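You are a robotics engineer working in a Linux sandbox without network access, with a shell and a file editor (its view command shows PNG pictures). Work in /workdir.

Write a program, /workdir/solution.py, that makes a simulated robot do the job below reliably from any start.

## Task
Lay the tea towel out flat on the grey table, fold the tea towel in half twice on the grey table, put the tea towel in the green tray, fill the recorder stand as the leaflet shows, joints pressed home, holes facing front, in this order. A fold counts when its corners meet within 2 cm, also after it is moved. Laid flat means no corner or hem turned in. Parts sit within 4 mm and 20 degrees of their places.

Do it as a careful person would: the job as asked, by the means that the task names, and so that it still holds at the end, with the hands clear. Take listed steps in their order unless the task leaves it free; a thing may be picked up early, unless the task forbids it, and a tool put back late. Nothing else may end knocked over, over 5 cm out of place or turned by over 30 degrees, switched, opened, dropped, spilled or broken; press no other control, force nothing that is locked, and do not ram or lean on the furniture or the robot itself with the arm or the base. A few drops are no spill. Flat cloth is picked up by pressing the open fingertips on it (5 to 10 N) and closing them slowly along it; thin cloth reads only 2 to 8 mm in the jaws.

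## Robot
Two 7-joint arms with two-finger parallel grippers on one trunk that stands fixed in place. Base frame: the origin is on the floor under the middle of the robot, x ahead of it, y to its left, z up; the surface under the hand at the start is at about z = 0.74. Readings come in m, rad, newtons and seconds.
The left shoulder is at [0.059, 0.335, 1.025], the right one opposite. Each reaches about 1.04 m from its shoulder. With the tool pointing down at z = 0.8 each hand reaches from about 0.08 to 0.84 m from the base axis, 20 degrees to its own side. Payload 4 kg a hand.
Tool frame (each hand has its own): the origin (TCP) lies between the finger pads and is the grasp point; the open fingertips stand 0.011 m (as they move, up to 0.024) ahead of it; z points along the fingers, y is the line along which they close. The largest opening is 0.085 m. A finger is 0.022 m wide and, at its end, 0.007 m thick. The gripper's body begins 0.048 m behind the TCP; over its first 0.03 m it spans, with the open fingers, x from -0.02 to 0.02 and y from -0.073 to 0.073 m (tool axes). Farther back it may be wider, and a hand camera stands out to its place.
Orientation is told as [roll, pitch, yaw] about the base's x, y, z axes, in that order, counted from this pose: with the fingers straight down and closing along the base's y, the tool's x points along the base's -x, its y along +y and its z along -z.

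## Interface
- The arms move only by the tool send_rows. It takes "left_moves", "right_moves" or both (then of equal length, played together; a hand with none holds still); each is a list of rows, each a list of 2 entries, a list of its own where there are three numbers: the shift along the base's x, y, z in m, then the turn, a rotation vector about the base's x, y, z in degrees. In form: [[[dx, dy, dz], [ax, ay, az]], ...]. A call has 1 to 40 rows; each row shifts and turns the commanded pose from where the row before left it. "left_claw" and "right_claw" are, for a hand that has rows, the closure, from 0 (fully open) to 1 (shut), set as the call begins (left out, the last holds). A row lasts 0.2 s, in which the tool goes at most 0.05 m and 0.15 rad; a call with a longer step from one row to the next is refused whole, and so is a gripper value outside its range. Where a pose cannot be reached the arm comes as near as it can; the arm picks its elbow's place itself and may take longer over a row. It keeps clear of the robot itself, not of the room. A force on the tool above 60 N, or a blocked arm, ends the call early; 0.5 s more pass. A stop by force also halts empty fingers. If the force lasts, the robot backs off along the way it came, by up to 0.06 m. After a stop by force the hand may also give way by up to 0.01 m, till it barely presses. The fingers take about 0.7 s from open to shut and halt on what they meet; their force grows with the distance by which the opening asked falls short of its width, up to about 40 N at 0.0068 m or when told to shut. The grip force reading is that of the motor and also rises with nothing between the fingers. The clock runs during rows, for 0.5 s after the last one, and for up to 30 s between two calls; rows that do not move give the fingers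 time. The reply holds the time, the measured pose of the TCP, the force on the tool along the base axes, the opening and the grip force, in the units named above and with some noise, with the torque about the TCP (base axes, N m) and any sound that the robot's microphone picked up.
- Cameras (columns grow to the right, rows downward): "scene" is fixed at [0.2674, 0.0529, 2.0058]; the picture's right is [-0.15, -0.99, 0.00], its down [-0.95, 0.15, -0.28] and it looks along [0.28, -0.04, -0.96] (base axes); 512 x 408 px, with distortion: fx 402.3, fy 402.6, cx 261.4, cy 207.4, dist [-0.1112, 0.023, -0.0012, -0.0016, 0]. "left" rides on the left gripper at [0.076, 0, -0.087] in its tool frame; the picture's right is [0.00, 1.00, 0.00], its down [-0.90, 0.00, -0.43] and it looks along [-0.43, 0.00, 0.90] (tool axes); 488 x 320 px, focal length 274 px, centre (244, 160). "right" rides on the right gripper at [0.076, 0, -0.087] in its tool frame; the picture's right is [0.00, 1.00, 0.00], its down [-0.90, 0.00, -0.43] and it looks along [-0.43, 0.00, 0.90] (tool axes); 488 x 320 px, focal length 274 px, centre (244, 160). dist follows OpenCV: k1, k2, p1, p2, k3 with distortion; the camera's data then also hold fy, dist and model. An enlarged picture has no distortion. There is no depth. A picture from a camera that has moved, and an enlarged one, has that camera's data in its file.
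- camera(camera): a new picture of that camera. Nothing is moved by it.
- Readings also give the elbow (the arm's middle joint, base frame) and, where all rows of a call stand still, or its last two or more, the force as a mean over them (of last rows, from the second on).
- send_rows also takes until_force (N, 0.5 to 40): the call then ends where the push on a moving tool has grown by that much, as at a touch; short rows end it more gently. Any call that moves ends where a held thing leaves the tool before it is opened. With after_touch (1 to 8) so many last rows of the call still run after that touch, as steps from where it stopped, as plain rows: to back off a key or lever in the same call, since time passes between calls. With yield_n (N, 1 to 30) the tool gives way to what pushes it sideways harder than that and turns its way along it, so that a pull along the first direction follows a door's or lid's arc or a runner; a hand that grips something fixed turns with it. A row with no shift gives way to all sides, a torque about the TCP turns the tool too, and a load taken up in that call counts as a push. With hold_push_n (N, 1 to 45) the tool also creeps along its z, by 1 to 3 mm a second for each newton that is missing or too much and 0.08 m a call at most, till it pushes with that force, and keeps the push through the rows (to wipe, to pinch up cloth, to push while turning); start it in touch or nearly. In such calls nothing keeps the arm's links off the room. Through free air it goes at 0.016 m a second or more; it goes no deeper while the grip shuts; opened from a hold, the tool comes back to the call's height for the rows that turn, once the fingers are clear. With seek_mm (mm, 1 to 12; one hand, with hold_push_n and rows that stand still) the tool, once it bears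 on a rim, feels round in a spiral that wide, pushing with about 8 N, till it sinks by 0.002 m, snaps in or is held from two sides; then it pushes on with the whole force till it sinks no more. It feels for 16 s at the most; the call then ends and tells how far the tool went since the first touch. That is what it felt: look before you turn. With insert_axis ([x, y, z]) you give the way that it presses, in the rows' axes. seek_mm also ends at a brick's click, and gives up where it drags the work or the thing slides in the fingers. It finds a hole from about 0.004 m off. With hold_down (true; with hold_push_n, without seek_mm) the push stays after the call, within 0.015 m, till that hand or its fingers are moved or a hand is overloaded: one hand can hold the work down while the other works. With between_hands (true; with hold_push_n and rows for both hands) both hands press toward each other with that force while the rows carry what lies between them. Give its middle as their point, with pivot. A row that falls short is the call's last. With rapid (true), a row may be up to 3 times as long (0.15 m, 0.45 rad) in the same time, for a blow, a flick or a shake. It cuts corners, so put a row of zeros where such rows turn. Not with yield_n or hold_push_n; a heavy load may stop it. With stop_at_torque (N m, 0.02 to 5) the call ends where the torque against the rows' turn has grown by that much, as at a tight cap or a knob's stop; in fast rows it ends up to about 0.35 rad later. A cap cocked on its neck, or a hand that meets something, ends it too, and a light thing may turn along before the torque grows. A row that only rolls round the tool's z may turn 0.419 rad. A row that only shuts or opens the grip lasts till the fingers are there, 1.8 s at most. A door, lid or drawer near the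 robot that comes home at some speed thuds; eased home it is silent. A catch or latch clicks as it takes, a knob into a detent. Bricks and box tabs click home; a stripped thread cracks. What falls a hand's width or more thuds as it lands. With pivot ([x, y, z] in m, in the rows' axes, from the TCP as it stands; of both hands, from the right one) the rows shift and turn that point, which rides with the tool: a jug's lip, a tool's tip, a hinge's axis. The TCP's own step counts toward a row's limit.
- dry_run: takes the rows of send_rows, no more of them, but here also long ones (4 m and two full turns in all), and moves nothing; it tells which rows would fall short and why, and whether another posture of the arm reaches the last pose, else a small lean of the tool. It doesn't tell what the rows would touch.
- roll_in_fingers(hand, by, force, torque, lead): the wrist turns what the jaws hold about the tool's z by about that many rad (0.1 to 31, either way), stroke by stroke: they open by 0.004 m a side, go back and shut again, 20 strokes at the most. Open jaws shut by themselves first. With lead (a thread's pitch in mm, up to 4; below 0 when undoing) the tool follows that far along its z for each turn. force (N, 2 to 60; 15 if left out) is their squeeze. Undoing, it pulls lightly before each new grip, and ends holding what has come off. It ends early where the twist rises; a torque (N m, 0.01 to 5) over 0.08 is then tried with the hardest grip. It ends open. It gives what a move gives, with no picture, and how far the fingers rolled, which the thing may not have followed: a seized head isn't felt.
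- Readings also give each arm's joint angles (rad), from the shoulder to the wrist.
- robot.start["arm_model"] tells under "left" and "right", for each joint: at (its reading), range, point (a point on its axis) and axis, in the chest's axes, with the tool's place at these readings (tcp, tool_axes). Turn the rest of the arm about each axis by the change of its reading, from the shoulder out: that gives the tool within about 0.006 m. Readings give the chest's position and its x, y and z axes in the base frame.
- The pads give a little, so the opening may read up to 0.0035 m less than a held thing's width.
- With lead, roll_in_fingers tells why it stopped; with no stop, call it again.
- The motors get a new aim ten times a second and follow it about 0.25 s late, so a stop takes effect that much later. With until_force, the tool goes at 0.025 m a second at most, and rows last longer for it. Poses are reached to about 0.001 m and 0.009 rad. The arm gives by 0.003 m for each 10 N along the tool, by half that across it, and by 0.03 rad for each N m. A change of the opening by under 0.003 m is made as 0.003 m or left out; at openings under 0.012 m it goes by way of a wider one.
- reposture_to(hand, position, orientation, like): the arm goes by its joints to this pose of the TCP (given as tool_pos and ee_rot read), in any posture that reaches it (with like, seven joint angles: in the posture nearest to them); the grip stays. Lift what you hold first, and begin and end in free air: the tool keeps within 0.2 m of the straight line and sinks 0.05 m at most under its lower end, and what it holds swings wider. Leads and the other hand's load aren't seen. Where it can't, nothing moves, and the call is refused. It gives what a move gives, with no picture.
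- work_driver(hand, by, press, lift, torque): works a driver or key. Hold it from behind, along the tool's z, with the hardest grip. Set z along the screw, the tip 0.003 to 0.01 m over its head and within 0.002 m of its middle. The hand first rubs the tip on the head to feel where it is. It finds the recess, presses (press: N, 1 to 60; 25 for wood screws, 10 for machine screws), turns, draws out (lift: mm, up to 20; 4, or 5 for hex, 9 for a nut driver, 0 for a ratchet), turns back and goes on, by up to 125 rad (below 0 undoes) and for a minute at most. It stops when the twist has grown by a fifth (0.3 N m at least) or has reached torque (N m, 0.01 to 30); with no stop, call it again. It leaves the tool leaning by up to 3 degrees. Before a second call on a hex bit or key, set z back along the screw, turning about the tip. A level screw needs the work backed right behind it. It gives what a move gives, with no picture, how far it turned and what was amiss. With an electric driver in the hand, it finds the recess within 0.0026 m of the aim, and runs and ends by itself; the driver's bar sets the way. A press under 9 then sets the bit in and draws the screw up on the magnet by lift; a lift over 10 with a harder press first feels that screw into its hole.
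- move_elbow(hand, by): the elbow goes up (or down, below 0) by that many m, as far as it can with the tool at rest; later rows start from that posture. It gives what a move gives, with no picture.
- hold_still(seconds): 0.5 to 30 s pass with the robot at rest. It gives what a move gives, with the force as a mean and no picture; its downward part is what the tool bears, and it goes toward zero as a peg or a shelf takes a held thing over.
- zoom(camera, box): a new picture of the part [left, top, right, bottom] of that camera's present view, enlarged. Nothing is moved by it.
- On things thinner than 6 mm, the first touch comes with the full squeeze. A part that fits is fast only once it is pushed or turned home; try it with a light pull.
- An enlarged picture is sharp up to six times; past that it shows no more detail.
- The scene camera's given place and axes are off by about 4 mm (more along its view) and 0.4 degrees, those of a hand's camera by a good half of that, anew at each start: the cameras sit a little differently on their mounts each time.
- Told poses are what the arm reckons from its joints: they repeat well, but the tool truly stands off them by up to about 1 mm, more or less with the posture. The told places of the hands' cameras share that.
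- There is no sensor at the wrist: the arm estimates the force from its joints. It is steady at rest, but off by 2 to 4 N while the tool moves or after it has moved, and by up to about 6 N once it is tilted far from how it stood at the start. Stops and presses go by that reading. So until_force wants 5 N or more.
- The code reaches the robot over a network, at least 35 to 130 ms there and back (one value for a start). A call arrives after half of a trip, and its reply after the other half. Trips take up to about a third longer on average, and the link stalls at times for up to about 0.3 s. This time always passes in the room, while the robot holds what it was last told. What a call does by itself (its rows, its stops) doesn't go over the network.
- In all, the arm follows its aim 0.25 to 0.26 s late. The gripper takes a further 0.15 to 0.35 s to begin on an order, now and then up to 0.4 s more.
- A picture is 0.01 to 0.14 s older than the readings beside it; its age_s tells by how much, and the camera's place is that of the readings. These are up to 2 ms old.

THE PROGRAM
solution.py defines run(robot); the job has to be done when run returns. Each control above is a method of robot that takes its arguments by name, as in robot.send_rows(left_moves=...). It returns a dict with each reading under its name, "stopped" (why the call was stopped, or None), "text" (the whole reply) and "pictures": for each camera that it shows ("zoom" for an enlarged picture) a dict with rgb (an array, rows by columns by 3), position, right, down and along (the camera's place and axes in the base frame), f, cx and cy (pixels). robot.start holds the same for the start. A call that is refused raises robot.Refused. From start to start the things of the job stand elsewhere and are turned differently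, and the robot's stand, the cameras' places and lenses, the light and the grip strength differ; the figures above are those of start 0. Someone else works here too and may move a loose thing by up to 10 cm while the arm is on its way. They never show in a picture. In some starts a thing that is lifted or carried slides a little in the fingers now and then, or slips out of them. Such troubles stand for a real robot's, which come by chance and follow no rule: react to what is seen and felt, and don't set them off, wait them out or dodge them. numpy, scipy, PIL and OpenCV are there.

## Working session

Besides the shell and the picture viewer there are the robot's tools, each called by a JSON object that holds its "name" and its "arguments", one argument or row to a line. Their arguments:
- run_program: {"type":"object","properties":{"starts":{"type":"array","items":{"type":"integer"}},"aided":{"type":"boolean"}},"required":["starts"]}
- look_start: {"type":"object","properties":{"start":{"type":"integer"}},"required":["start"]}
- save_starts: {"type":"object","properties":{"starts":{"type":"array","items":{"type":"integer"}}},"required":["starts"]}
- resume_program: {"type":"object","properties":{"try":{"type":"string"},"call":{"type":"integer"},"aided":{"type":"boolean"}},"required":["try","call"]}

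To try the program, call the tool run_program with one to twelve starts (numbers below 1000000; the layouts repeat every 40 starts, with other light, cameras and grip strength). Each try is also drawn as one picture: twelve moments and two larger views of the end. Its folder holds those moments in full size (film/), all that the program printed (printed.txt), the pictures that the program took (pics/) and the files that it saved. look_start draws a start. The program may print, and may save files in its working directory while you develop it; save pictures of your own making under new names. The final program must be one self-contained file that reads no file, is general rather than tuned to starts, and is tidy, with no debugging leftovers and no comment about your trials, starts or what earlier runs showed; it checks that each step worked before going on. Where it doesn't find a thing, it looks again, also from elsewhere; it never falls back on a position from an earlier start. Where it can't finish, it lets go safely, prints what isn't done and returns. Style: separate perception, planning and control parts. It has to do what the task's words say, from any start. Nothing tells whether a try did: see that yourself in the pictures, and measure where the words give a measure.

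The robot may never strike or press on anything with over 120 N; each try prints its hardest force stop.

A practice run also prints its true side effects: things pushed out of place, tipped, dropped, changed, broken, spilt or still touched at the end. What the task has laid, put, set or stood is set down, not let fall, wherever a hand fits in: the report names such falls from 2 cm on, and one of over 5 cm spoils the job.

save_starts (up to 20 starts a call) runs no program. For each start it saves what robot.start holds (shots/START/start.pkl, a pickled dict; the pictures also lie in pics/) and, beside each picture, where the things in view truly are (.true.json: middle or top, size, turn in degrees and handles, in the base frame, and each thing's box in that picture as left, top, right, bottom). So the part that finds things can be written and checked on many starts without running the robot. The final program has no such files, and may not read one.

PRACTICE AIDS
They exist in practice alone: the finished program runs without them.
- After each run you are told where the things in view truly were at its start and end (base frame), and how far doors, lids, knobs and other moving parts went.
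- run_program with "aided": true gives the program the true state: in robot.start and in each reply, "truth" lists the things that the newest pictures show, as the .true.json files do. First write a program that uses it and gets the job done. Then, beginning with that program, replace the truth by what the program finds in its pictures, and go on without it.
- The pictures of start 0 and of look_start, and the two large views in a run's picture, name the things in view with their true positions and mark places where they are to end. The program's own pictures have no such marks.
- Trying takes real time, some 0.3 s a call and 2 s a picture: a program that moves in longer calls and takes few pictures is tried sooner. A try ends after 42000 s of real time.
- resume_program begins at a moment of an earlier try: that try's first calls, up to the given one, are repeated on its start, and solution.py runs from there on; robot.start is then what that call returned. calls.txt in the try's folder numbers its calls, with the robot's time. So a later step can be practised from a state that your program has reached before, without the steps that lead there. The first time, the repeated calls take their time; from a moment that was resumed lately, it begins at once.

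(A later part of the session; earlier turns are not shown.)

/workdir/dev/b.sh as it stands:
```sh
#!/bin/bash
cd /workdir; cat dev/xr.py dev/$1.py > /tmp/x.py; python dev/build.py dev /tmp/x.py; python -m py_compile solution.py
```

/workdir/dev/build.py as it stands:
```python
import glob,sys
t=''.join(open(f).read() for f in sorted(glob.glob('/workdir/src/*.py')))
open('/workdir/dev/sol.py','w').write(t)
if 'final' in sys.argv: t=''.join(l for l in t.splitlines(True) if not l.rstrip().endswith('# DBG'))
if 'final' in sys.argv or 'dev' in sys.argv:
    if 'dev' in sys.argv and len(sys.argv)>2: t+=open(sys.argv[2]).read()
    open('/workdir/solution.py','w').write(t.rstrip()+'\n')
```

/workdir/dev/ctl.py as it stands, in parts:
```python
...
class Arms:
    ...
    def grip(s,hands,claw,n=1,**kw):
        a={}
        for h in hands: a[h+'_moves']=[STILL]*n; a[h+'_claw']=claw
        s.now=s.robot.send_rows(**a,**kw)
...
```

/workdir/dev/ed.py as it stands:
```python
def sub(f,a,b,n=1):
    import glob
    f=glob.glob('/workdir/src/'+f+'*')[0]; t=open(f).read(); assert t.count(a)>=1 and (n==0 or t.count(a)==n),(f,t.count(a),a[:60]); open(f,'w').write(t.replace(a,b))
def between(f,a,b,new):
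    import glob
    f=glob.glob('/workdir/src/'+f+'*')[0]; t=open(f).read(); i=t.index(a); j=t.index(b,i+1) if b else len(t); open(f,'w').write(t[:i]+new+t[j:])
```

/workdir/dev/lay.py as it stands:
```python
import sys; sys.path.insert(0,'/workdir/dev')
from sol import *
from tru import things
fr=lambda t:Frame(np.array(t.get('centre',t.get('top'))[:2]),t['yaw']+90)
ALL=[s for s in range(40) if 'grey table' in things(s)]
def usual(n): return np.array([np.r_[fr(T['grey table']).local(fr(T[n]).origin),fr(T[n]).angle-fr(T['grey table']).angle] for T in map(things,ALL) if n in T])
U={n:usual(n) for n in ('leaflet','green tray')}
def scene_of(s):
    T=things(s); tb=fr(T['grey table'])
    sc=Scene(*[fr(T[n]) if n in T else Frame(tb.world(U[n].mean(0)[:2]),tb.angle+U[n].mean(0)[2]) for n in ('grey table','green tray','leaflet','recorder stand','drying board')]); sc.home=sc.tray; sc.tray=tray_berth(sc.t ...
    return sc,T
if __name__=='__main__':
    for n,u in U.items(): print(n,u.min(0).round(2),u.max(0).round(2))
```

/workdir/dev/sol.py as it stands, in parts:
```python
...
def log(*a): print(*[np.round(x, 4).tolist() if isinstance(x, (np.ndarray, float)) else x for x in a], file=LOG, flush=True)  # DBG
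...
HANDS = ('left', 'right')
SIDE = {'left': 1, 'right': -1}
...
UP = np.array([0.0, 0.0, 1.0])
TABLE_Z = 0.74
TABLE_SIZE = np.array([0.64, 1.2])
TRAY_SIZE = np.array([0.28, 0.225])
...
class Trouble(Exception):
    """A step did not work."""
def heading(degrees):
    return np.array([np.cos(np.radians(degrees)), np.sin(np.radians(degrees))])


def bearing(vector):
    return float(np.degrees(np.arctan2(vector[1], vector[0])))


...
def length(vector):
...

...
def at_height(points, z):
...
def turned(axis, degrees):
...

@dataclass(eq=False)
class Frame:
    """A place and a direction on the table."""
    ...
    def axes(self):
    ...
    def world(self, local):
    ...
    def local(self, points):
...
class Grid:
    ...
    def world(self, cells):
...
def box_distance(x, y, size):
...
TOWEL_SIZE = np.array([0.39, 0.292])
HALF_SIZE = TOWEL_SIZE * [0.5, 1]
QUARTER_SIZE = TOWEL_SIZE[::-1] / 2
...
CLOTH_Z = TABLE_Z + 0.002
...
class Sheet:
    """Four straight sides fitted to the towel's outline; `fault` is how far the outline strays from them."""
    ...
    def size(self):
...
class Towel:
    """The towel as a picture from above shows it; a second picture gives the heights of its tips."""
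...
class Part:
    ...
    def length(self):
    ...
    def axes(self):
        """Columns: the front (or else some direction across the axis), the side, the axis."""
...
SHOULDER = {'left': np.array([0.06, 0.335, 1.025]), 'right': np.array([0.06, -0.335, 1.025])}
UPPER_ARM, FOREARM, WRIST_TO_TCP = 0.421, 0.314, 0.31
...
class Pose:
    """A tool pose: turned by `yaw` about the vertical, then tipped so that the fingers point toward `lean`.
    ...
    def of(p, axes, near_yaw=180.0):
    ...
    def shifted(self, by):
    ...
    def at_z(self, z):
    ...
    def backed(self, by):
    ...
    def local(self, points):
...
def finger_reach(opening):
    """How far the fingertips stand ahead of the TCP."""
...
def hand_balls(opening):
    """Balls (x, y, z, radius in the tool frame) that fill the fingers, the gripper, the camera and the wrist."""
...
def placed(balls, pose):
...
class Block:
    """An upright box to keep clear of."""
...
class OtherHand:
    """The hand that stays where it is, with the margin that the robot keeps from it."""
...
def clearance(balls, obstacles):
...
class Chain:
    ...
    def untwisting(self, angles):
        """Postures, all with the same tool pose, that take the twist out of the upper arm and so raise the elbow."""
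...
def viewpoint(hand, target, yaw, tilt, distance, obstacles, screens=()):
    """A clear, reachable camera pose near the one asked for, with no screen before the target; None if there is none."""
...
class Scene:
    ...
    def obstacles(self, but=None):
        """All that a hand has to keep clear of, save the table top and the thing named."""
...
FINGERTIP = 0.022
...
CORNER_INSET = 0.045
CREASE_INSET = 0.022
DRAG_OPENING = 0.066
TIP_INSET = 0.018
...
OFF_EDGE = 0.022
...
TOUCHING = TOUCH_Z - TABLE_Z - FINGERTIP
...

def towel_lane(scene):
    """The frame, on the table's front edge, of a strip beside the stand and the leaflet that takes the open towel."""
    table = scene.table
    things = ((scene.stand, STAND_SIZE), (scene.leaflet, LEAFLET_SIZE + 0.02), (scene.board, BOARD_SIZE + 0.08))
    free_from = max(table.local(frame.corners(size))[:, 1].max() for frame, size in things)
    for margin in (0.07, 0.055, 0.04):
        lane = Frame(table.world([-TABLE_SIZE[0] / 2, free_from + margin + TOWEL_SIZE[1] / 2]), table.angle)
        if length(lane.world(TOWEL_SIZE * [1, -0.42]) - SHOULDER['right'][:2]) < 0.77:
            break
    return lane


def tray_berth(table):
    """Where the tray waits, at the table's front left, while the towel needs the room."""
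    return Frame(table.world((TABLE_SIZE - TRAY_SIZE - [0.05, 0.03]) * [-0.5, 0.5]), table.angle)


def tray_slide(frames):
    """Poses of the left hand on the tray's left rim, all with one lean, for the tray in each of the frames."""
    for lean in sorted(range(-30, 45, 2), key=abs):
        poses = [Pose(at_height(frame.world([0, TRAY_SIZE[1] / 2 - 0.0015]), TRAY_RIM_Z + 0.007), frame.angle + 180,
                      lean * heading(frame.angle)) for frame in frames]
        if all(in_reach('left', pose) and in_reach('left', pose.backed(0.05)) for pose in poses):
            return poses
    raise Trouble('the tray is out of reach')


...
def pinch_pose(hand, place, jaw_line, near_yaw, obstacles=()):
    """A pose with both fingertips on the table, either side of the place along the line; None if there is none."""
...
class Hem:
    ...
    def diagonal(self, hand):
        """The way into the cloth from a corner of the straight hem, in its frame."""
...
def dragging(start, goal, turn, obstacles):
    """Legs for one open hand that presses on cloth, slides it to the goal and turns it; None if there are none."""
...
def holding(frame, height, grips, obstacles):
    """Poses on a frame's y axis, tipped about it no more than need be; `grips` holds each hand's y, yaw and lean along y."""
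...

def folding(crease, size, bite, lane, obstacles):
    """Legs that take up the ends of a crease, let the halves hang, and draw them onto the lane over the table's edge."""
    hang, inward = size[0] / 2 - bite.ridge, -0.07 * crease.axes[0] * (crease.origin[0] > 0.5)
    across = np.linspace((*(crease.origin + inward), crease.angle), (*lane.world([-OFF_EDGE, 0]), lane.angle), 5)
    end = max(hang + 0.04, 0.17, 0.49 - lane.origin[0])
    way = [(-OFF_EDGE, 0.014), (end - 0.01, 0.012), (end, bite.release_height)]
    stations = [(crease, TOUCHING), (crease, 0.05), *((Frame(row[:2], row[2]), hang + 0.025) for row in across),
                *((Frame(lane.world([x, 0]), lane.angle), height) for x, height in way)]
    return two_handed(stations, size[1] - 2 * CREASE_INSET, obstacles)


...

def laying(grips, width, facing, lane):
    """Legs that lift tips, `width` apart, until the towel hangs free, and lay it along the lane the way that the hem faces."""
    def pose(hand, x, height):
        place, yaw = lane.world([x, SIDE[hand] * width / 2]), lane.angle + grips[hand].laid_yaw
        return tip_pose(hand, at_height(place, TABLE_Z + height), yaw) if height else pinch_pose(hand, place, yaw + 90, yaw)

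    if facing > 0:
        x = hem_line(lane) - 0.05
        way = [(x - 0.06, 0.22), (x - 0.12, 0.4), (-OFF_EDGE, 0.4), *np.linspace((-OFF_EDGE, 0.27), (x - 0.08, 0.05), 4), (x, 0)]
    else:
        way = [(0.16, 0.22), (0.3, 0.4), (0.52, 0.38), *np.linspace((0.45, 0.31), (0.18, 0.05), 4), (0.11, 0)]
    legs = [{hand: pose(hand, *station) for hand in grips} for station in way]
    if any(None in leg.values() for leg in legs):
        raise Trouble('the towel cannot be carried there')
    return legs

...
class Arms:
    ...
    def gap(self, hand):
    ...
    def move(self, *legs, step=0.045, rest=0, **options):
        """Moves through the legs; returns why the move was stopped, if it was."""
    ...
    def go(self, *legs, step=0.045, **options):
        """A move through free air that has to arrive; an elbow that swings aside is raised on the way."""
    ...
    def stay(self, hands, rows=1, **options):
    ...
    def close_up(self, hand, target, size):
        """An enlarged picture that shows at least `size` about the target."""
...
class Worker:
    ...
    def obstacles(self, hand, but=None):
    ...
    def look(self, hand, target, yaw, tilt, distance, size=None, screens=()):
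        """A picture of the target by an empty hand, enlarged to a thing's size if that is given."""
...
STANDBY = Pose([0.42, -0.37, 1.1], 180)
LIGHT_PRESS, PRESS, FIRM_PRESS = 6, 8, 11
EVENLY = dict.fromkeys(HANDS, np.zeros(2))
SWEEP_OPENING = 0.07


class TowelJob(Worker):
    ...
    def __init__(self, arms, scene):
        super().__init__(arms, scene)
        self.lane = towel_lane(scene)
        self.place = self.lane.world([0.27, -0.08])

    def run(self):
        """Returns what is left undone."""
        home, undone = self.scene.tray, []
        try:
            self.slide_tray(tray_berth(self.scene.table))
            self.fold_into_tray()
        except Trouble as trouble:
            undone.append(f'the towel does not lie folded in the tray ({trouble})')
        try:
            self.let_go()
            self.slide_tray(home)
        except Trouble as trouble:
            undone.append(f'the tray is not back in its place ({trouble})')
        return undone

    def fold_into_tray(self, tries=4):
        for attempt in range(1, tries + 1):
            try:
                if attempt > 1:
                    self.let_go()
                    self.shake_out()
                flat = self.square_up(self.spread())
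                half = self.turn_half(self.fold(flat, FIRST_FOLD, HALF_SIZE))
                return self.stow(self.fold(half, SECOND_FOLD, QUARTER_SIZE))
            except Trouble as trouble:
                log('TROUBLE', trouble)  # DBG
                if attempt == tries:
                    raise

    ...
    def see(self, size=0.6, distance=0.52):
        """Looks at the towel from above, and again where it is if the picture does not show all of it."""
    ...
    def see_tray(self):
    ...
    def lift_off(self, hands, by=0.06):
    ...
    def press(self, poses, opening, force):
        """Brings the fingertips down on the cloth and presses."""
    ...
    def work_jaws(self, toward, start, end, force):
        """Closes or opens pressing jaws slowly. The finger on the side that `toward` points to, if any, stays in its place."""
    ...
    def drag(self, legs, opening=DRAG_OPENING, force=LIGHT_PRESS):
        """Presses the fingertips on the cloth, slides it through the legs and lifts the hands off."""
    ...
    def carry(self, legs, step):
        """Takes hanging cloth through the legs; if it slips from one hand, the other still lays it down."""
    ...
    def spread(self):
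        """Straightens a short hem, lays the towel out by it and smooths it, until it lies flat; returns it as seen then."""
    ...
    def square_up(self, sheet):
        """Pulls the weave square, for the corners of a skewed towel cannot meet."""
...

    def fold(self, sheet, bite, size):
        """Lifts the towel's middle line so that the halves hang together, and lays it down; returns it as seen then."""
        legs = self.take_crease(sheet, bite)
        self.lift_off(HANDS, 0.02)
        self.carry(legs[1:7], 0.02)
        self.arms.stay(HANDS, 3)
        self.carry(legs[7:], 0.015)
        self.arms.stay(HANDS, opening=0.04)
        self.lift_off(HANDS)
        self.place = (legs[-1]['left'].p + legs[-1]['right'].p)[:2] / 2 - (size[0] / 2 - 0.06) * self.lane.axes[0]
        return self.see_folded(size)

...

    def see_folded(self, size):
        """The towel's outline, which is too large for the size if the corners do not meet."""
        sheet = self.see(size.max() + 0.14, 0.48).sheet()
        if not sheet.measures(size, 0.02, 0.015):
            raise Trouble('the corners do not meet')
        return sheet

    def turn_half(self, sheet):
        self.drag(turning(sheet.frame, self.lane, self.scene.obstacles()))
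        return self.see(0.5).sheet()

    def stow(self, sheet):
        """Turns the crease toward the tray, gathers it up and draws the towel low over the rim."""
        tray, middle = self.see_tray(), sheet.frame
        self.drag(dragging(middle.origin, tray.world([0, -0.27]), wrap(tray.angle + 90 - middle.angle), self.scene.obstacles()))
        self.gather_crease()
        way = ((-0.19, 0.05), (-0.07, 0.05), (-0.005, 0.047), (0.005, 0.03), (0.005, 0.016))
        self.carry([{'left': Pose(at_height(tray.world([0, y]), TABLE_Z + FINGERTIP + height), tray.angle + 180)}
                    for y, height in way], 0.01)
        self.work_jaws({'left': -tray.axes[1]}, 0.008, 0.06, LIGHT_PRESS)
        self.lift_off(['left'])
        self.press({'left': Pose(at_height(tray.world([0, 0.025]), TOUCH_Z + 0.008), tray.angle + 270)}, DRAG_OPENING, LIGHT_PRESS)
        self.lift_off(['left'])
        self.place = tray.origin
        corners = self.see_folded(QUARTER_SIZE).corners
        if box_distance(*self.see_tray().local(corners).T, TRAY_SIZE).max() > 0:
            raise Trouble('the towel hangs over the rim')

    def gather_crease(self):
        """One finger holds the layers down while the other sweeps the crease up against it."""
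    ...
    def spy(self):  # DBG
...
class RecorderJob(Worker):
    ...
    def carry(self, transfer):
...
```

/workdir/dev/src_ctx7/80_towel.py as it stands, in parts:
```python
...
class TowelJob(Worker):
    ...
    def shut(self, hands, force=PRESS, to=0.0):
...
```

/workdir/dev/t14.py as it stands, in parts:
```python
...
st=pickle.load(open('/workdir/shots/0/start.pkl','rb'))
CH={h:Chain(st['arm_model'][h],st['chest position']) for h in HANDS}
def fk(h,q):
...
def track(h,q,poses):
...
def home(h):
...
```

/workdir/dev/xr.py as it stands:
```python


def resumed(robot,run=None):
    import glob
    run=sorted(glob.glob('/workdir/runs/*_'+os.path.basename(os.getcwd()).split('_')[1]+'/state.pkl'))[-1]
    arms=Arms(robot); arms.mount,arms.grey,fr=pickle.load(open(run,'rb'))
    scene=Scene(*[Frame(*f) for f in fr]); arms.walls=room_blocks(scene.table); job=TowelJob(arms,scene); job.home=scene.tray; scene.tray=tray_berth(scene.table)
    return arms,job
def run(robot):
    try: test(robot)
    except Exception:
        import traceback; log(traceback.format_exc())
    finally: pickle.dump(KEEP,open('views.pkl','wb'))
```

```bash
cd /workdir && cat dev/ed.py && cat > /tmp/e.py <<'E'
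import sys; sys.path.insert(0,'/workdir/dev')
from ed import *
between('60','@dataclass(eq=False)\nclass Bite','def towel_lane','')
sub('60','''CREASE_INSET = 0.022
''','''CREASE_INSET = {'left': 0.022, 'right': 0.013}
CREASE_OPENING = 0.044
RIDGE = 0.014
SCOOP_OPENING, SCOOP_LEAN, OVERHANG = 0.05, 45, 0.02
''')
between('60','def tray_berth','def tray_slide','''def tray_berth(table):
    """Where the tray waits, at the table's left end, while the towel needs the room."""
    x, y = (TABLE_SIZE - TRAY_SIZE - [0.05, 0.03]) * [-0.5, 0.5]
    return Frame(table.world([x + max(0, 0.58 - table.world([x, y])[0]), y]), table.angle)


''')
between('60','def folding(','def laying(','''def folding(sheet, lane, obstacles):
    """Legs that take up the ends of the middle line, let the halves hang, and draw them onto the lane over the table's edge."""
    crease, hang = sheet.frame, HALF_SIZE[0] - RIDGE
    inward = -0.07 * crease.axes[0] * (crease.origin[0] > 0.5)
    across = np.linspace((*(crease.origin + inward), crease.angle), (*lane.world([-OFF_EDGE, 0]), lane.angle), 5)
    end = max(hang + 0.04, 0.49 - lane.origin[0])
    way = [(-OFF_EDGE, 0.014), (end - 0.01, 0.012), (end, 0.03)]
    stations = [(crease, TOUCHING), (crease, 0.05), *((Frame(row[:2], row[2]), hang + 0.025) for row in across),
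                *((Frame(lane.world([x, 0]), lane.angle), height) for x, height in way)]
    for right_lean, left_lean, left_yaw in itertools.product((0, 8, 16), (0, -8, 8), (270, 90)):
        legs = []
        for frame, height in stations:
            left, right = (sheet.size[1] / 2 - CREASE_INSET[hand] - 0.002 * (height > TOUCHING) for hand in HANDS)
            legs.append(holding(frame, height, {'left': (left, left_yaw, left_lean), 'right': (-right, 270, right_lean)}, obstacles))
        if None not in legs:
            return legs
    raise Trouble('the middle of the towel is out of reach')


def side_pose(hand, frame, point, lean=SCOOP_LEAN, roll=0, opening=0):
    """A hand that leans in from its own side of a frame, with its lower fingertip at a point: x, y and height."""
    pose = Pose(at_height(frame.world(point[:2]), TABLE_Z + point[2]), frame.angle + 180 + SIDE[hand] * roll,
                -SIDE[hand] * lean * frame.axes[1])
    return pose.shifted(pose.axes @ [0, SIDE[hand] * opening / 2, -finger_reach(opening)])


def ledge(table, lane):
    """The place on the table's front edge at which the left hand can get under a corner that juts out."""
    for y in np.arange(max(0.22, table.local(lane.origin)[1] + 0.08), 0.32, 0.005):
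        frame = Frame(table.world([-TABLE_SIZE[0] / 2, y]), table.angle)
        if length(side_pose('left', frame, (-OVERHANG, -0.015, 0)).backed(WRIST_TO_TCP).p - SHOULDER['left']) > 0.275:
            break
    return frame


def scooping(edge, depth):
    """Poses that lift an overhanging corner on the lower finger, and poses by opening that shut the upper finger on it."""
    way = [(-0.02, 0.018, 0.05), (-0.02, 0.018, -0.022), (-0.02, -0.01, -0.022), (-0.02, -0.01, 0.009), (-0.02, -depth, 0.009)]
    held = (0.013 - OVERHANG, -depth, 0.009)
    return ([side_pose('left', edge, point, opening=SCOOP_OPENING) for point in way + [held]],
            {opening: side_pose('left', edge, held, opening=opening) for opening in (0.035, 0.02, 0.01, 0)})


def turning(half, goal, holder, obstacles):
    """Legs that slide the halved towel round, the left hand pressing on it and the right one, at `holder`, gripping its crease."""
    legs = []
    for *origin, angle in np.linspace((*half.origin, half.angle), (*goal.origin, goal.angle), 7):
        frame = Frame(np.array(origin), angle)
        right = Pose.of(at_height(frame.world(half.local(holder.p)), holder.p[2]), turned(UP, angle - half.angle) @ holder.axes)
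        legs.append({'left': pinch_pose('left', frame.world([0, 0.105]), angle, angle + 270, obstacles), 'right': right})
    if any(leg['left'] is None for leg in legs):
        raise Trouble('the halved towel cannot be turned')
    return legs


def flipping(edge, tips, ends):
    """Legs that turn the near end of the towel over onto the far one; the fingertips go from `tips` to the x in `ends`."""
    way = [(0.06, 0.035, 40), (0.26, 0.085, 75), (0.54, 0.128, 100), (0.8, 0.098, 130), (0.95, 0.052, 158), (1, 0.018, 180)]
    return [{hand: side_pose(hand, edge, (x + part * (ends[hand] - x), y - SIDE[hand] * (0.001 + 0.008 * heading(roll)[1]), height),
                             roll=roll) for hand, (x, y) in tips.items()} for part, height, roll in way]


def stowing(start, tray):
    """Poses that lift the folded towel by its four corners and lay it in the tray along the diagonal."""
    along = Frame(tray.origin, tray.angle + bearing(QUARTER_SIZE[::-1]))
    yaw, hang = along.angle + 270, length(QUARTER_SIZE) - 0.02
    way = [(-0.2, hang + 0.06), (-0.2, hang + 0.012), (-0.13, hang - 0.05), (0.04, 0.045), (hang / 2 - 0.02, 0.03)]
    first = start.backed(-FINGERTIP).p + at_height(0.08 * tray.axes[0] - 0.06 * tray.axes[1], 0.12)
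    poses = [Pose(first, start.yaw + 50, 25 * heading(start.yaw + 50))]
    poses += [poses[0].at_z(TABLE_Z + hang + 0.06)]
    poses += [Pose(at_height(along.world([x, 0]), TABLE_Z + height), yaw, 25 * heading(yaw)) for x, height in way]
    return [pose.backed(FINGERTIP) for pose in poses]


''')
between('80','''                flat = self.square_up''','''            except Trouble as trouble:
                log''','''                self.fold_once(self.square_up(self.spread()))
                return self.stow(self.fold_again())
''')
between('80','    def fold(self','    def see_folded','''    def fold_once(self, sheet):
        """Lifts the towel's middle line so that the halves hang together, and lays it down; the right hand keeps its grip."""
        legs = self.take_crease(sheet)
        self.lift_off(HANDS, 0.02)
        self.carry(legs[1:7], 0.02)
        self.arms.stay(HANDS, 3)
        self.carry(legs[7:], 0.015)
        self.arms.stay(['left'], opening=0.04)
        self.lift_off(['left'])

    def take_crease(self, sheet):
        """Pinches a ridge at both ends of the middle line, again if one is amiss; returns the legs of the fold."""
        for _ in range(3):
            legs = folding(sheet, self.lane, self.scene.obstacles())
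            self.press(legs[0], CREASE_OPENING, HARD_PRESS)
            self.work_jaws(EVENLY, CREASE_OPENING, 0.012, HARD_PRESS)
            self.lift_off(HANDS, 0.008)
            self.arms.stay(HANDS, 2, opening=0)
            for hand in HANDS: self.peek(hand)  # DBG
            if all(0.001 < self.arms.gap(hand) < 0.0045 for hand in HANDS):
                return legs
            self.arms.stay(HANDS, 5, opening=0.01, hold_push_n=FIRM_PRESS)
            self.work_jaws(EVENLY, 0.01, CREASE_OPENING + 0.006, FIRM_PRESS)
            self.lift_off(HANDS)
            sheet = self.see().sheet()
        raise Trouble('the middle of the towel could not be pinched')

    def peek(self, hand, size=.12): self.arms.close_up(hand, self.arms.pose(hand).backed(-.015).p, size)  # DBG
  # DBG
    def turn_half(self):
        """Slides the halved towel round till one end juts out over the table's edge; returns it as seen then."""
        right = self.arms.pose('right')
        tip = right.backed(-FINGERTIP).p
        holder = right.shifted(at_height(0.006 * self.lane.axes[0], TABLE_Z + TOUCHING + 0.003 - tip[2]))
        half = Frame(Frame(tip[:2], self.lane.angle).world([0.024, -CREASE_INSET['right']] + HALF_SIZE * [-0.5, 0.5]), self.lane.angle)
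        goal = Frame(self.ledge.world(HALF_SIZE[::-1] * [0.5, -0.5] - [OVERHANG, 0]), self.ledge.angle - 90)
        legs = turning(half, goal, holder, self.scene.obstacles())
        self.arms.move({'right': holder}, step=0.01)
        self.arms.move({'left': legs[0]['left'].backed(0.06)}, opening=DRAG_OPENING)
        self.arms.move({'left': legs[0]['left'].backed(finger_reach(DRAG_OPENING) - finger_reach(0))}, step=0.025)
        self.arms.stay(['left'], 3, hold_push_n=PRESS)
        sunk = self.arms.pose('left').p - legs[0]['left'].p
        self.arms.move(*({**leg, 'left': leg['left'].shifted(sunk)} for leg in legs[1:]), step=0.01, rest=1)
        self.lift_off(['left'])
        picture = self.look('left', at_height(goal.origin, CLOTH_Z), 270, 15, 0.42, 0.36)
        return Towel([picture], Frame(goal.origin, self.lane.angle)).sheet()

    def scoop(self, sheet, depth):
        """Takes the corners that jut out over the table's edge by their faces; returns the frame of the left side there."""
        far, near = self.ledge.local(sheet.corners[:2])
        edge = Frame(self.ledge.world([0, np.interp(0, *zip(near, far))]), self.ledge.angle)
        lifting, shutting = scooping(edge, depth)
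        self.arms.go({'left': side_pose('left', edge, (0.1, 0.04, 0.2))}, {'left': lifting[0]}, opening=SCOOP_OPENING)
        self.arms.move(*({'left': pose} for pose in lifting[1:3]), step=0.01); self.peek('left')  # DBG
        self.arms.move(*({'left': pose} for pose in lifting[3:]), step=0.008); self.peek('left')  # DBG
        for opening, pose in shutting.items():
            self.arms.move({'left': pose}, step=0.003, opening=opening)
        self.peek('left')  # DBG
        return Frame(edge.origin, self.ledge.angle + bearing(far - near))

    def fold_again(self):
        """Turns one end of the halved towel over onto the other, holding it at both sides; returns the towel as seen then."""
        sheet = self.turn_half()
        log('HALF', sheet.corners, 'CALLS', self.arms.calls)  # DBG
        edge = self.scoop(sheet, 0.012)
        tips = {hand: edge.local(self.arms.pose(hand).backed(-finger_reach(0)).p) for hand in HANDS}
        far_left, far_right = edge.local(sheet.corners[[0, 3]])[:, 0]
        legs = flipping(edge, tips, {'left': 2 * far_left - HALF_SIZE[1] - tips['left'][0], 'right': far_right - CREASE_INSET['right']})
        for i in (0, 2, 4): self.arms.move(*legs[i:i + 2], step=0.015); self.spy(); log(np.degrees(self.arms.now['right_joint angles']).round())  # DBG
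        for hand in HANDS: self.peek(hand, .2)  # DBG
        parted = {hand: pose.shifted(-0.006 * SIDE[hand] * pose.axes[:, 1]) for hand, pose in legs[-1].items()}
        self.arms.move(parted, opening=0.016, rest=2)
        self.arms.move({hand: pose.shifted(0.025 * SIDE[hand] * edge.axes[1]) for hand, pose in parted.items()}, step=0.006)
        self.arms.move({hand: side_pose(hand, edge, (*edge.local(pose.p) + [0, 0.04 * SIDE[hand]], 0.12), 10, 90)
                        for hand, pose in parted.items()})
        self.place = edge.world([0.2, -0.1])
        return self.see_folded(QUARTER_SIZE)

''')
between('80','    def turn_half(self, sheet)','    def spy','''    def stow(self, sheet):
        """Slides the four corners out over the table's edge, lifts the towel by them and lays it in the tray."""
        tray, middle = self.see_tray(), sheet.frame
        goal = self.ledge.world(QUARTER_SIZE[::-1] * [0.5, -0.5] - [OVERHANG, 0])
        self.drag(dragging(middle.origin, goal, self.ledge.angle + 90 - middle.angle, self.scene.obstacles()))
        sheet = self.see(0.34, 0.48).sheet()
        log('QUARTER', self.ledge.local(sheet.corners), 'CALLS', self.arms.calls)  # DBG
        self.scoop(sheet, 0.02)
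        legs = [{'left': pose} for pose in stowing(self.arms.pose('left'), tray)]
        for a, b in ((0, 2), (2, 4), (4, 5), (5, 7)): self.carry(legs[a:b], 0.015); self.spy()  # DBG
        self.arms.stay(['left'], opening=0.04)
        self.lift_off(['left'])
        self.place = tray.origin
        corners = self.see_folded(QUARTER_SIZE).corners
        if box_distance(*self.see_tray().local(corners).T, TRAY_SIZE).max() > 0:
            raise Trouble('the towel hangs over the rim')

''')
sub('80','''LIGHT_PRESS, PRESS, FIRM_PRESS = 6, 8, 11''','''LIGHT_PRESS, PRESS, FIRM_PRESS, HARD_PRESS = 6, 8, 11, 16''')
sub('80','SWEEP_OPENING = 0.07\n','')
sub('80','''        self.place = self.lane.world([0.27, -0.08])''','''        self.ledge = ledge(scene.table, self.lane)
        self.place = self.lane.world([0.27, -0.08])''')
E
python /tmp/e.py && python dev/build.py && cat > dev/t18.py <<'E'
from t14 import *
lim=np.degrees(st['arm_model']['right']['range'])
for s in (map(int,sys.argv[1:]) if sys.argv[1:] else ALL):
    sc,T=scene_of(s); L=towel_lane(sc); E=ledge(sc.table,L); ob=sc.obstacles()
    try:
        sh=Sheet(Frame(L.world([.223,0]),L.angle).corners(TOWEL_SIZE),0); f=folding(sh,L,ob)
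        right=f[-1]['right']; tip=right.backed(-FINGERTIP).p
        holder = right.shifted(at_height(0.006 * L.axes[0], TABLE_Z + TOUCHING + 0.003 - tip[2]))
        half = Frame(Frame(tip[:2], L.angle).world([0.024, -CREASE_INSET['right']] + HALF_SIZE * [-0.5, 0.5]), L.angle)
        goal = Frame(E.world(HALF_SIZE[::-1] * [0.5, -0.5] - [OVERHANG, 0]), E.angle - 90)
        t=turning(half,goal,holder,ob); li,shut=scooping(E,.012)
        fl=flipping(E,{'left':(-.007,-.012),'right':(-.007,-.177)},{'left':.259,'right':.259})
        vp=viewpoint('left',at_height(goal.origin,CLOTH_Z),270,15,.42,ob+[OtherHand(t[-1]['right'])])
        so=stowing(shut[0],sc.tray)
    except Trouble as e: print(s,e); continue
    out='%2d e%.2f y%.2f rl%2d vp%d'%(s,L.origin[0],sc.table.local(E.origin)[1],length(right.lean),vp is not None)
    for h,pre,way in (('left',[vp],[vp,side_pose('left',E,(.1,.04,.2)),*li,shut[0],*[l['left'] for l in fl]]),('right',[holder],[l['right'] for l in t+fl]),('left',[vp],[vp,side_pose('left',E,(.1,.04,.2)),shut[0],*so])):
        q,H=home(h); q=CH[h].untwisting(track(h,q,[H]+pre)[-1])[-1]; Q=np.array(track(h,q,way)); D=np.degrees(Q)
        m=np.minimum(D-lim[:,0],lim[:,1]-D); P=np.array([fk(h,q)[0] for q in Q])
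        arm=np.concatenate([np.linspace(p[3],p[5],6) for p in P]); arm=np.c_[arm,np.full(len(arm),.05)]
        hc=min(clearance(placed(hand_balls(SCOOP_OPENING if any(p is x for x in li) else 0),p),ob) for p in way)
        out+=' | %s j%d:%3d j3 %2d arm %.3f hand %.3f'%(h[0],m.min(0).argmin()+1,m.min(),np.abs(D[:,2]).max(),clearance(arm,ob),hc)
    print(out)
tb=Block(sc.table,TABLE_SIZE,TABLE_Z); print([round(clearance(placed(hand_balls(SCOOP_OPENING),p),[tb]),4) for p in li],[round(clearance(placed(hand_balls(0),l['left']),[tb]),4) for l in fl])
E
cd dev && python t18.py
```

```text
def sub(f,a,b,n=1):
    import glob
    f=glob.glob('/workdir/src/'+f+'*')[0]; t=open(f).read(); assert t.count(a)>=1 and (n==0 or t.count(a)==n),(f,t.count(a),a[:60]); open(f,'w').write(t.replace(a,b))
def between(f,a,b,new):
    import glob
    f=glob.glob('/workdir/src/'+f+'*')[0]; t=open(f).read(); i=t.index(a); j=t.index(b,i+1) if b else len(t); open(f,'w').write(t[:i]+new+t[j:])Traceback (most recent call last):
  File "/workdir/dev/t18.py", line 17, in <module>
    for h,pre,way in (('left',[vp],[vp,side_pose('left',E,(.1,.04,.2)),*li,shut[0],*[l['left'] for l in fl]]),('right',[holder],[l['right'] for l in t+fl]),('left',[vp],[vp,side_pose('left',E,(.1,.04,.2)),shut[0],*so])):
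                                       ~~~~~~~~~^^^^^^^^^^^^^^^^^^^^^^
TypeError: side_pose() missing 5 required positional arguments: 'y', 'h', 'lean', 'psi', and 'roll'
```

```bash
cd /workdir/dev && sed -i 's/side_pose/side_pose0/g' t14.py && time python t18.py
```

```text
 0 e0.39 y0.22 rl 0 vp1 | l j4: 22 j3 32 arm 0.155 hand 0.033 | r j5: 17 j3 72 arm -0.005 hand -0.002 | l j6: 23 j3 30 arm 0.168 hand -0.006
 1 e0.40 y0.22 rl 0 vp1 | l j4: 14 j3 42 arm 0.163 hand 0.033 | r j4: 25 j3 23 arm 0.075 hand 0.071 | l j4: 17 j3 39 arm 0.174 hand -0.006
 2 e0.32 y0.22 rl 0 vp1 | l j4:  5 j3 35 arm 0.174 hand 0.033 | r j4:  8 j3 67 arm 0.095 hand 0.089 | l j4:  9 j3 29 arm 0.189 hand -0.006
 3 e0.30 y0.22 rl 0 vp1 | l j4:  5 j3 22 arm 0.174 hand 0.033 | r j4:  7 j3 70 arm 0.073 hand 0.041 | l j4: 10 j3 36 arm 0.197 hand -0.006
 4 e0.30 y0.22 rl 0 vp1 | l j4:  6 j3 27 arm 0.174 hand 0.033 | r j2:  6 j3 134 arm -0.093 hand 0.079 | l j4: 10 j3 40 arm 0.206 hand -0.006
 5 e0.42 y0.22 rl 0 vp1 | l j4: 19 j3 45 arm 0.155 hand 0.033 | r j4: 25 j3 23 arm 0.093 hand 0.031 | l j4: 22 j3 43 arm 0.168 hand -0.006
 6 e0.25 y0.29 rl 0 vp1 | l j4:  3 j3 44 arm 0.174 hand -0.012 | r j4: 21 j3 70 arm 0.087 hand 0.028 | l j4:  7 j3 54 arm 0.209 hand -0.006
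 7 e0.40 y0.22 rl 0 vp1 | l j4: 18 j3 41 arm 0.155 hand 0.033 | r j5:  5 j3 71 arm 0.042 hand 0.037 | l j4: 22 j3 39 arm 0.168 hand -0.006
 8 e0.39 y0.22 rl 0 vp1 | l j4: 26 j3 30 arm 0.155 hand 0.033 | r j4: 26 j3 86 arm 0.019 hand 0.055 | l j6: 22 j3 30 arm 0.168 hand -0.006
 9 e0.28 y0.22 rl 0 vp1 | l j4:  6 j3 28 arm 0.174 hand 0.033 | r j4: 11 j3 134 arm -0.157 hand 0.060 | l j4: 10 j3 40 arm 0.207 hand -0.006
10 e0.36 y0.23 rl 0 vp1 | l j4:  6 j3 55 arm 0.174 hand 0.024 | r j4: 18 j3 24 arm 0.096 hand 0.091 | l j4:  9 j3 43 arm 0.189 hand -0.006
11 e0.32 y0.22 rl 0 vp1 | l j4:  9 j3 23 arm 0.174 hand 0.033 | r j5:  5 j3 145 arm -0.156 hand 0.026 | l j4: 13 j3 35 arm 0.204 hand -0.006
12 e0.33 y0.24 rl 0 vp1 | l j4:  4 j3 22 arm 0.174 hand 0.014 | r j4: 19 j3 75 arm 0.060 hand 0.091 | l j4:  8 j3 32 arm 0.206 hand -0.006
13 e0.27 y0.29 rl 0 vp1 | l j4:  4 j3 26 arm 0.174 hand 0.005 | r j4:  7 j3 70 arm 0.147 hand 0.053 | l j4:  8 j3 35 arm 0.206 hand -0.006
14 e0.38 y0.22 rl 0 vp1 | l j4: 10 j3 39 arm 0.172 hand 0.033 | r j4: 22 j3 26 arm 0.095 hand 0.043 | l j4: 14 j3 34 arm 0.181 hand -0.006
15 e0.32 y0.23 rl 0 vp1 | l j4: 15 j3 21 arm 0.172 hand 0.028 | r j4: 14 j3 67 arm 0.079 hand 0.060 | l j4: 19 j3 31 arm 0.181 hand -0.006
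17 e0.44 y0.22 rl 0 vp1 | l j7: 25 j3 40 arm 0.155 hand 0.033 | r j5: 24 j3 77 arm 0.026 hand 0.062 | l j6: 18 j3 39 arm 0.168 hand -0.006
18 e0.33 y0.22 rl 0 vp1 | l j4:  6 j3 48 arm 0.174 hand 0.033 | r j4:  7 j3 66 arm 0.068 hand 0.092 | l j4:  9 j3 38 arm 0.186 hand -0.006
19 e0.33 y0.22 rl 0 vp1 | l j4:  7 j3 48 arm 0.173 hand 0.033 | r j4:  2 j3 66 arm 0.091 hand 0.033 | l j4: 10 j3 41 arm 0.182 hand -0.006
20 e0.26 y0.32 rl 0 vp1 | l j4:  1 j3 35 arm 0.174 hand -0.000 | r j4: 12 j3 115 arm -0.061 hand 0.040 | l j4:  5 j3 41 arm 0.197 hand -0.006
21 e0.33 y0.22 rl 0 vp1 | l j4:  9 j3 27 arm 0.174 hand 0.033 | r j4: 11 j3 67 arm 0.068 hand 0.063 | l j4: 13 j3 30 arm 0.185 hand -0.006
22 e0.26 y0.25 rl 0 vp1 | l j4:  3 j3 35 arm 0.174 hand 0.011 | r j4: 13 j3 67 arm 0.089 hand 0.037 | l j4:  7 j3 46 arm 0.201 hand -0.006
23 e0.40 y0.22 rl 0 vp1 | l j4: 25 j3 32 arm 0.155 hand 0.033 | r j2:  6 j3 153 arm -0.096 hand 0.023 | l j6: 22 j3 31 arm 0.168 hand -0.006
24 e0.30 y0.32 rl 0 vp1 | l j4:  2 j3 27 arm 0.174 hand 0.000 | r j4: 19 j3 76 arm 0.090 hand 0.072 | l j4:  6 j3 34 arm 0.198 hand -0.006
25 e0.23 y0.28 rl 0 vp1 | l j4:  3 j3 47 arm 0.174 hand -0.021 | r j2: 20 j3 106 arm -0.081 hand 0.020 | l j4:  7 j3 58 arm 0.212 hand -0.006
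26 e0.34 y0.28 rl 0 vp1 | l j4: 12 j3 22 arm 0.174 hand 0.006 | r j3: -9 j3 184 arm 0.013 hand 0.108 | l j4: 17 j3 25 arm 0.185 hand -0.006
28 e0.35 y0.22 rl 0 vp1 | l j4:  7 j3 26 arm 0.174 hand 0.033 | r j5:  8 j3 71 arm 0.046 hand 0.066 | l j4: 11 j3 31 arm 0.198 hand -0.006
29 e0.32 y0.22 rl 0 vp1 | l j4: 10 j3 22 arm 0.174 hand 0.033 | r j2: 14 j3 115 arm -0.064 hand 0.015 | l j4: 15 j3 33 arm 0.192 hand -0.006
30 e0.45 y0.22 rl 0 vp1 | l j7: 27 j3 36 arm 0.155 hand 0.033 | r j7: 10 j3 50 arm 0.060 hand 0.056 | l j6: 17 j3 36 arm 0.168 hand -0.006
31 e0.31 y0.32 rl 0 vp1 | l j4:  3 j3 21 arm 0.174 hand -0.001 | r j4: 11 j3 78 arm 0.090 hand 0.090 | l j4:  8 j3 28 arm 0.203 hand -0.006
32 e0.42 y0.22 rl 0 vp1 | l j4: 25 j3 41 arm 0.155 hand 0.033 | r j4: 22 j3 31 arm 0.061 hand 0.054 | l j6: 22 j3 39 arm 0.168 hand -0.006
33 e0.26 y0.22 rl 0 vp1 | l j4:  4 j3 37 arm 0.174 hand 0.017 | r j4: 20 j3 63 arm 0.090 hand 0.038 | l j4:  9 j3 49 arm 0.205 hand -0.006
34 e0.36 y0.22 rl 0 vp1 | l j4: 10 j3 31 arm 0.174 hand 0.033 | r j4: 22 j3 29 arm 0.026 hand 0.026 | l j4: 14 j3 27 arm 0.186 hand -0.006
35 e0.41 y0.22 rl 0 vp1 | l j4: 20 j3 47 arm 0.155 hand 0.033 | r j4: 17 j3 24 arm 0.049 hand 0.040 | l j4: 23 j3 45 arm 0.168 hand -0.006
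36 e0.27 y0.30 rl 0 vp1 | l j4:  3 j3 37 arm 0.174 hand 0.002 | r j4: 19 j3 71 arm 0.099 hand 0.049 | l j4:  8 j3 44 arm 0.204 hand -0.006
37 e0.44 y0.22 rl 0 vp1 | l j7: 30 j3 35 arm 0.155 hand 0.033 | r j7: 11 j3 51 arm 0.096 hand 0.029 | l j6: 19 j3 35 arm 0.168 hand -0.006
38 e0.35 y0.22 rl 0 vp1 | l j4:  7 j3 28 arm 0.174 hand 0.033 | r j4: 23 j3 29 arm 0.083 hand 0.078 | l j4: 11 j3 30 arm 0.198 hand -0.006
39 e0.34 y0.22 rl 0 vp1 | l j4:  6 j3 24 arm 0.174 hand 0.033 | r j4: 21 j3 61 arm 0.093 hand 0.053 | l j4: 10 j3 32 arm 0.201 hand -0.006
[0.0477, 0.0019, 0.0019, 0.0118, 0.0118, 0.005] [0.0284, 0.0781, 0.1212, 0.0911, 0.0463, 0.014]
real	0m17.779s
user	0m17.943s
sys	0m0.036s
```

```bash
cd /workdir && cat > /tmp/e.py <<'E'
import sys; sys.path.insert(0,'/workdir/dev')
from ed import *
sub('60','''SCOOP_OPENING, SCOOP_LEAN, OVERHANG = 0.05, 45, 0.02
''','''SCOOP_OPENING = 0.05
SIDE_LEAN = {'left': 45, 'right': 25}
OVERHANG = 0.02
''')
sub('60','lean=SCOOP_LEAN, roll=0, opening=0):','roll=0, opening=0):')
sub('60','-SIDE[hand] * lean * frame.axes[1])','-SIDE[hand] * SIDE_LEAN[hand] * frame.axes[1])')
sub('80','''        self.arms.move({hand: side_pose(hand, edge, (*edge.local(pose.p) + [0, 0.04 * SIDE[hand]], 0.12), 10, 90)
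                        for hand, pose in parted.items()})
''','''        self.lift_off(HANDS, 0.08)
''')
E
python /tmp/e.py && python dev/build.py && cd dev && python t18.py | cut -d'|' -f1,3 | paste - - | cut -c1-150; cd ..; sed -i 's/scene.tray=tray_berth(scene.table)/scene.tray=Frame(scene.table.world([-.155,.4725]),scene.table.angle) if int(run.split("\/")[3][:3])<77 else tray_berth(scene.table)/' dev/xr.py; cat > dev/x4.py <<'E'
def test(robot):
    arms,job=resumed(robot); arms.watch=1; job.place=job.lane.world([.22,0])
    job.fold_once(job.see().sheet()); job.stow(job.fold_again())
E
dev/b.sh x4
```

```text
 0 e0.39 y0.22 rl 0 vp1 | r j7:  1 j3 38 arm 0.109 hand 0.040 	 1 e0.40 y0.22 rl 0 vp1 | r j7:  8 j3 38 arm 0.187 hand 0.128 
 2 e0.32 y0.22 rl 0 vp1 | r j7: 16 j3 34 arm 0.212 hand 0.103 	 3 e0.30 y0.22 rl 0 vp1 | r j4:-1206 j3 743 arm 0.186 hand 0.071 
 4 e0.30 y0.22 rl 0 vp1 | r j7:  4 j3 38 arm 0.184 hand 0.079 	 5 e0.42 y0.22 rl 0 vp1 | r j7: 10 j3 38 arm 0.205 hand 0.071 
 6 e0.25 y0.29 rl 0 vp1 | r j7:  0 j3 39 arm 0.231 hand 0.028 	 7 e0.40 y0.22 rl 0 vp1 | r j7: 12 j3 37 arm 0.168 hand 0.046 
 8 e0.39 y0.22 rl 0 vp1 | r j7: -2 j3 39 arm 0.211 hand 0.060 	 9 e0.28 y0.22 rl 0 vp1 | r j7:  8 j3 37 arm 0.191 hand 0.060 
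10 e0.36 y0.23 rl 0 vp1 | r j7: 15 j3 37 arm 0.207 hand 0.107 	11 e0.32 y0.22 rl 0 vp1 | r j7:  2 j3 38 arm 0.194 hand 0.056 
12 e0.33 y0.24 rl 0 vp1 | r j7:  7 j3 38 arm 0.213 hand 0.091 	13 e0.27 y0.29 rl 0 vp1 | r j6:-141 j3 130 arm 0.012 hand 0.053 
14 e0.38 y0.22 rl 0 vp1 | r j7:  9 j3 38 arm 0.205 hand 0.043 	15 e0.32 y0.23 rl 0 vp1 | r j7:  5 j3 37 arm 0.211 hand 0.094 
17 e0.44 y0.22 rl 0 vp1 | r j7:  0 j3 38 arm 0.179 hand 0.071 	18 e0.33 y0.22 rl 0 vp1 | r j4: 15 j3 34 arm 0.209 hand 0.110 
19 e0.33 y0.22 rl 0 vp1 | r j4: 11 j3 28 arm 0.212 hand 0.072 	20 e0.26 y0.32 rl 0 vp1 | r j7:  8 j3 37 arm 0.212 hand 0.040 
21 e0.33 y0.22 rl 0 vp1 | r j7: 12 j3 36 arm 0.217 hand 0.064 	22 e0.26 y0.25 rl 0 vp1 | r j7:  6 j3 37 arm 0.186 hand 0.039 
23 e0.40 y0.22 rl 0 vp1 | r j7: -2 j3 38 arm 0.176 hand 0.043 	24 e0.30 y0.32 rl 0 vp1 | r j7:  5 j3 39 arm 0.229 hand 0.072 
25 e0.23 y0.28 rl 0 vp1 | r j7: -1 j3 39 arm 0.237 hand 0.020 	26 e0.34 y0.28 rl 0 vp1 | r j7:  6 j3 37 arm 0.210 hand 0.115 
28 e0.35 y0.22 rl 0 vp1 | r j7:  4 j3 38 arm 0.186 hand 0.090 	29 e0.32 y0.22 rl 0 vp1 | r j7:  6 j3 37 arm 0.127 hand 0.050 
30 e0.45 y0.22 rl 0 vp1 | r j7:-14 j3 37 arm 0.157 hand 0.072 	31 e0.31 y0.32 rl 0 vp1 | r j7: 12 j3 37 arm 0.234 hand 0.090 
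32 e0.42 y0.22 rl 0 vp1 | r j7:  6 j3 38 arm 0.174 hand 0.091 	33 e0.26 y0.22 rl 0 vp1 | r j7:  1 j3 38 arm 0.199 hand 0.050 
34 e0.36 y0.22 rl 0 vp1 | r j7:  6 j3 38 arm 0.141 hand 0.079 	35 e0.41 y0.22 rl 0 vp1 | r j7: 17 j3 37 arm 0.156 hand 0.058 
36 e0.27 y0.30 rl 0 vp1 | r j7:  2 j3 39 arm 0.225 hand 0.049 	37 e0.44 y0.22 rl 0 vp1 | r j7:-12 j3 37 arm 0.202 hand 0.054 
38 e0.35 y0.22 rl 0 vp1 | r j7:  5 j3 38 arm 0.195 hand 0.093 	39 e0.34 y0.22 rl 0 vp1 | r j7:  6 j3 38 arm 0.210 hand 0.082 
[0.0477, 0.0019, 0.0019, 0.0118, 0.0118, 0.005] [0.0284, 0.0781, 0.1212, 0.0911, 0.0463, 0.014]	
```

{"name": "resume_program", "arguments": {
  "try": "073_start9",
  "call": 100,
  "aided": true
}}

```text
start 9: the program ran to its end; ended at 305 s after 52 calls; force stops 0; side effects: none; picture: runs/077_start9/film.png
truly, at the start (base frame, m): tea towel middle [0.536, 0.098, 0.762], its own corners [[0.444, 0.037, 0.75], [0.486, 0.097, 0.741], [0.679, 0.073, 0.741], [0.475, 0.19, 0.741]], 24% lying open; grey table top [0.594, 0.045, 0.74], turned -94.0 degrees; towel tray top [0.505, 0.41, 0.744], turned -123.0 degrees; recorder stand middle [0.486, -0.129, 0.765], turned -83.0 degrees; cleaning rod middle [0.602, -0.411, 0.855], turned -91.0 degrees; cream foot joint middle [0.409, -0.345, 0.781], turned -91.0 degrees; red foot joint middle [0.352, -0.394, 0.781], turned 139.0 degrees; blue foot joint middle [0.345, -0.344, 0.781], turned -91.0 degrees; cream middle joint middle [0.471, -0.415, 0.835], turned -91.0 degrees; cream head joint middle [0.537, -0.348, 0.811], turned -91.0 degrees; red middle joint middle [0.535, -0.416, 0.835], turned -91.0 degrees; red head joint middle [0.473, -0.347, 0.811], turned -91.0 degrees; blue middle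 joint middle [0.601, -0.35, 0.835], turned -91.0 degrees; blue head joint middle [0.407, -0.413, 0.811], turned -91.0 degrees; drying board middle [0.472, -0.381, 0.759], turned -91.0 degrees; leaflet middle [0.762, -0.326, 0.873], turned -90.0 degrees
truly, at the end (base frame, m): tea towel middle [0.492, 0.186, 0.745], its own corners [[0.555, 0.278, 0.743], [0.565, 0.278, 0.744], [0.566, 0.278, 0.745], [0.558, 0.28, 0.741]], 26% lying open; grey table top [0.594, 0.045, 0.74], turned -94.0 degrees; towel tray top [0.472, 0.533, 0.744], turned -94.0 degrees; recorder stand middle [0.486, -0.129, 0.765], turned -83.0 degrees; cream foot joint middle [0.409, -0.345, 0.781], turned -91.0 degrees; red foot joint middle [0.352, -0.394, 0.781], turned 139.0 degrees; blue foot joint middle [0.345, -0.344, 0.781], turned -91.0 degrees; cream middle joint middle [0.471, -0.415, 0.835], turned -91.0 degrees; cream head joint middle [0.537, -0.348, 0.811], turned -91.0 degrees; red head joint middle [0.473, -0.347, 0.811], turned -91.0 degrees; blue middle joint middle [0.601, -0.35, 0.835], turned -91.0 degrees; blue head joint middle [0.407, -0.413, 0.811], turned -91.0 degrees; green tray middle [0.472, 0.533, 0.755], turned -94.0 degrees
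```

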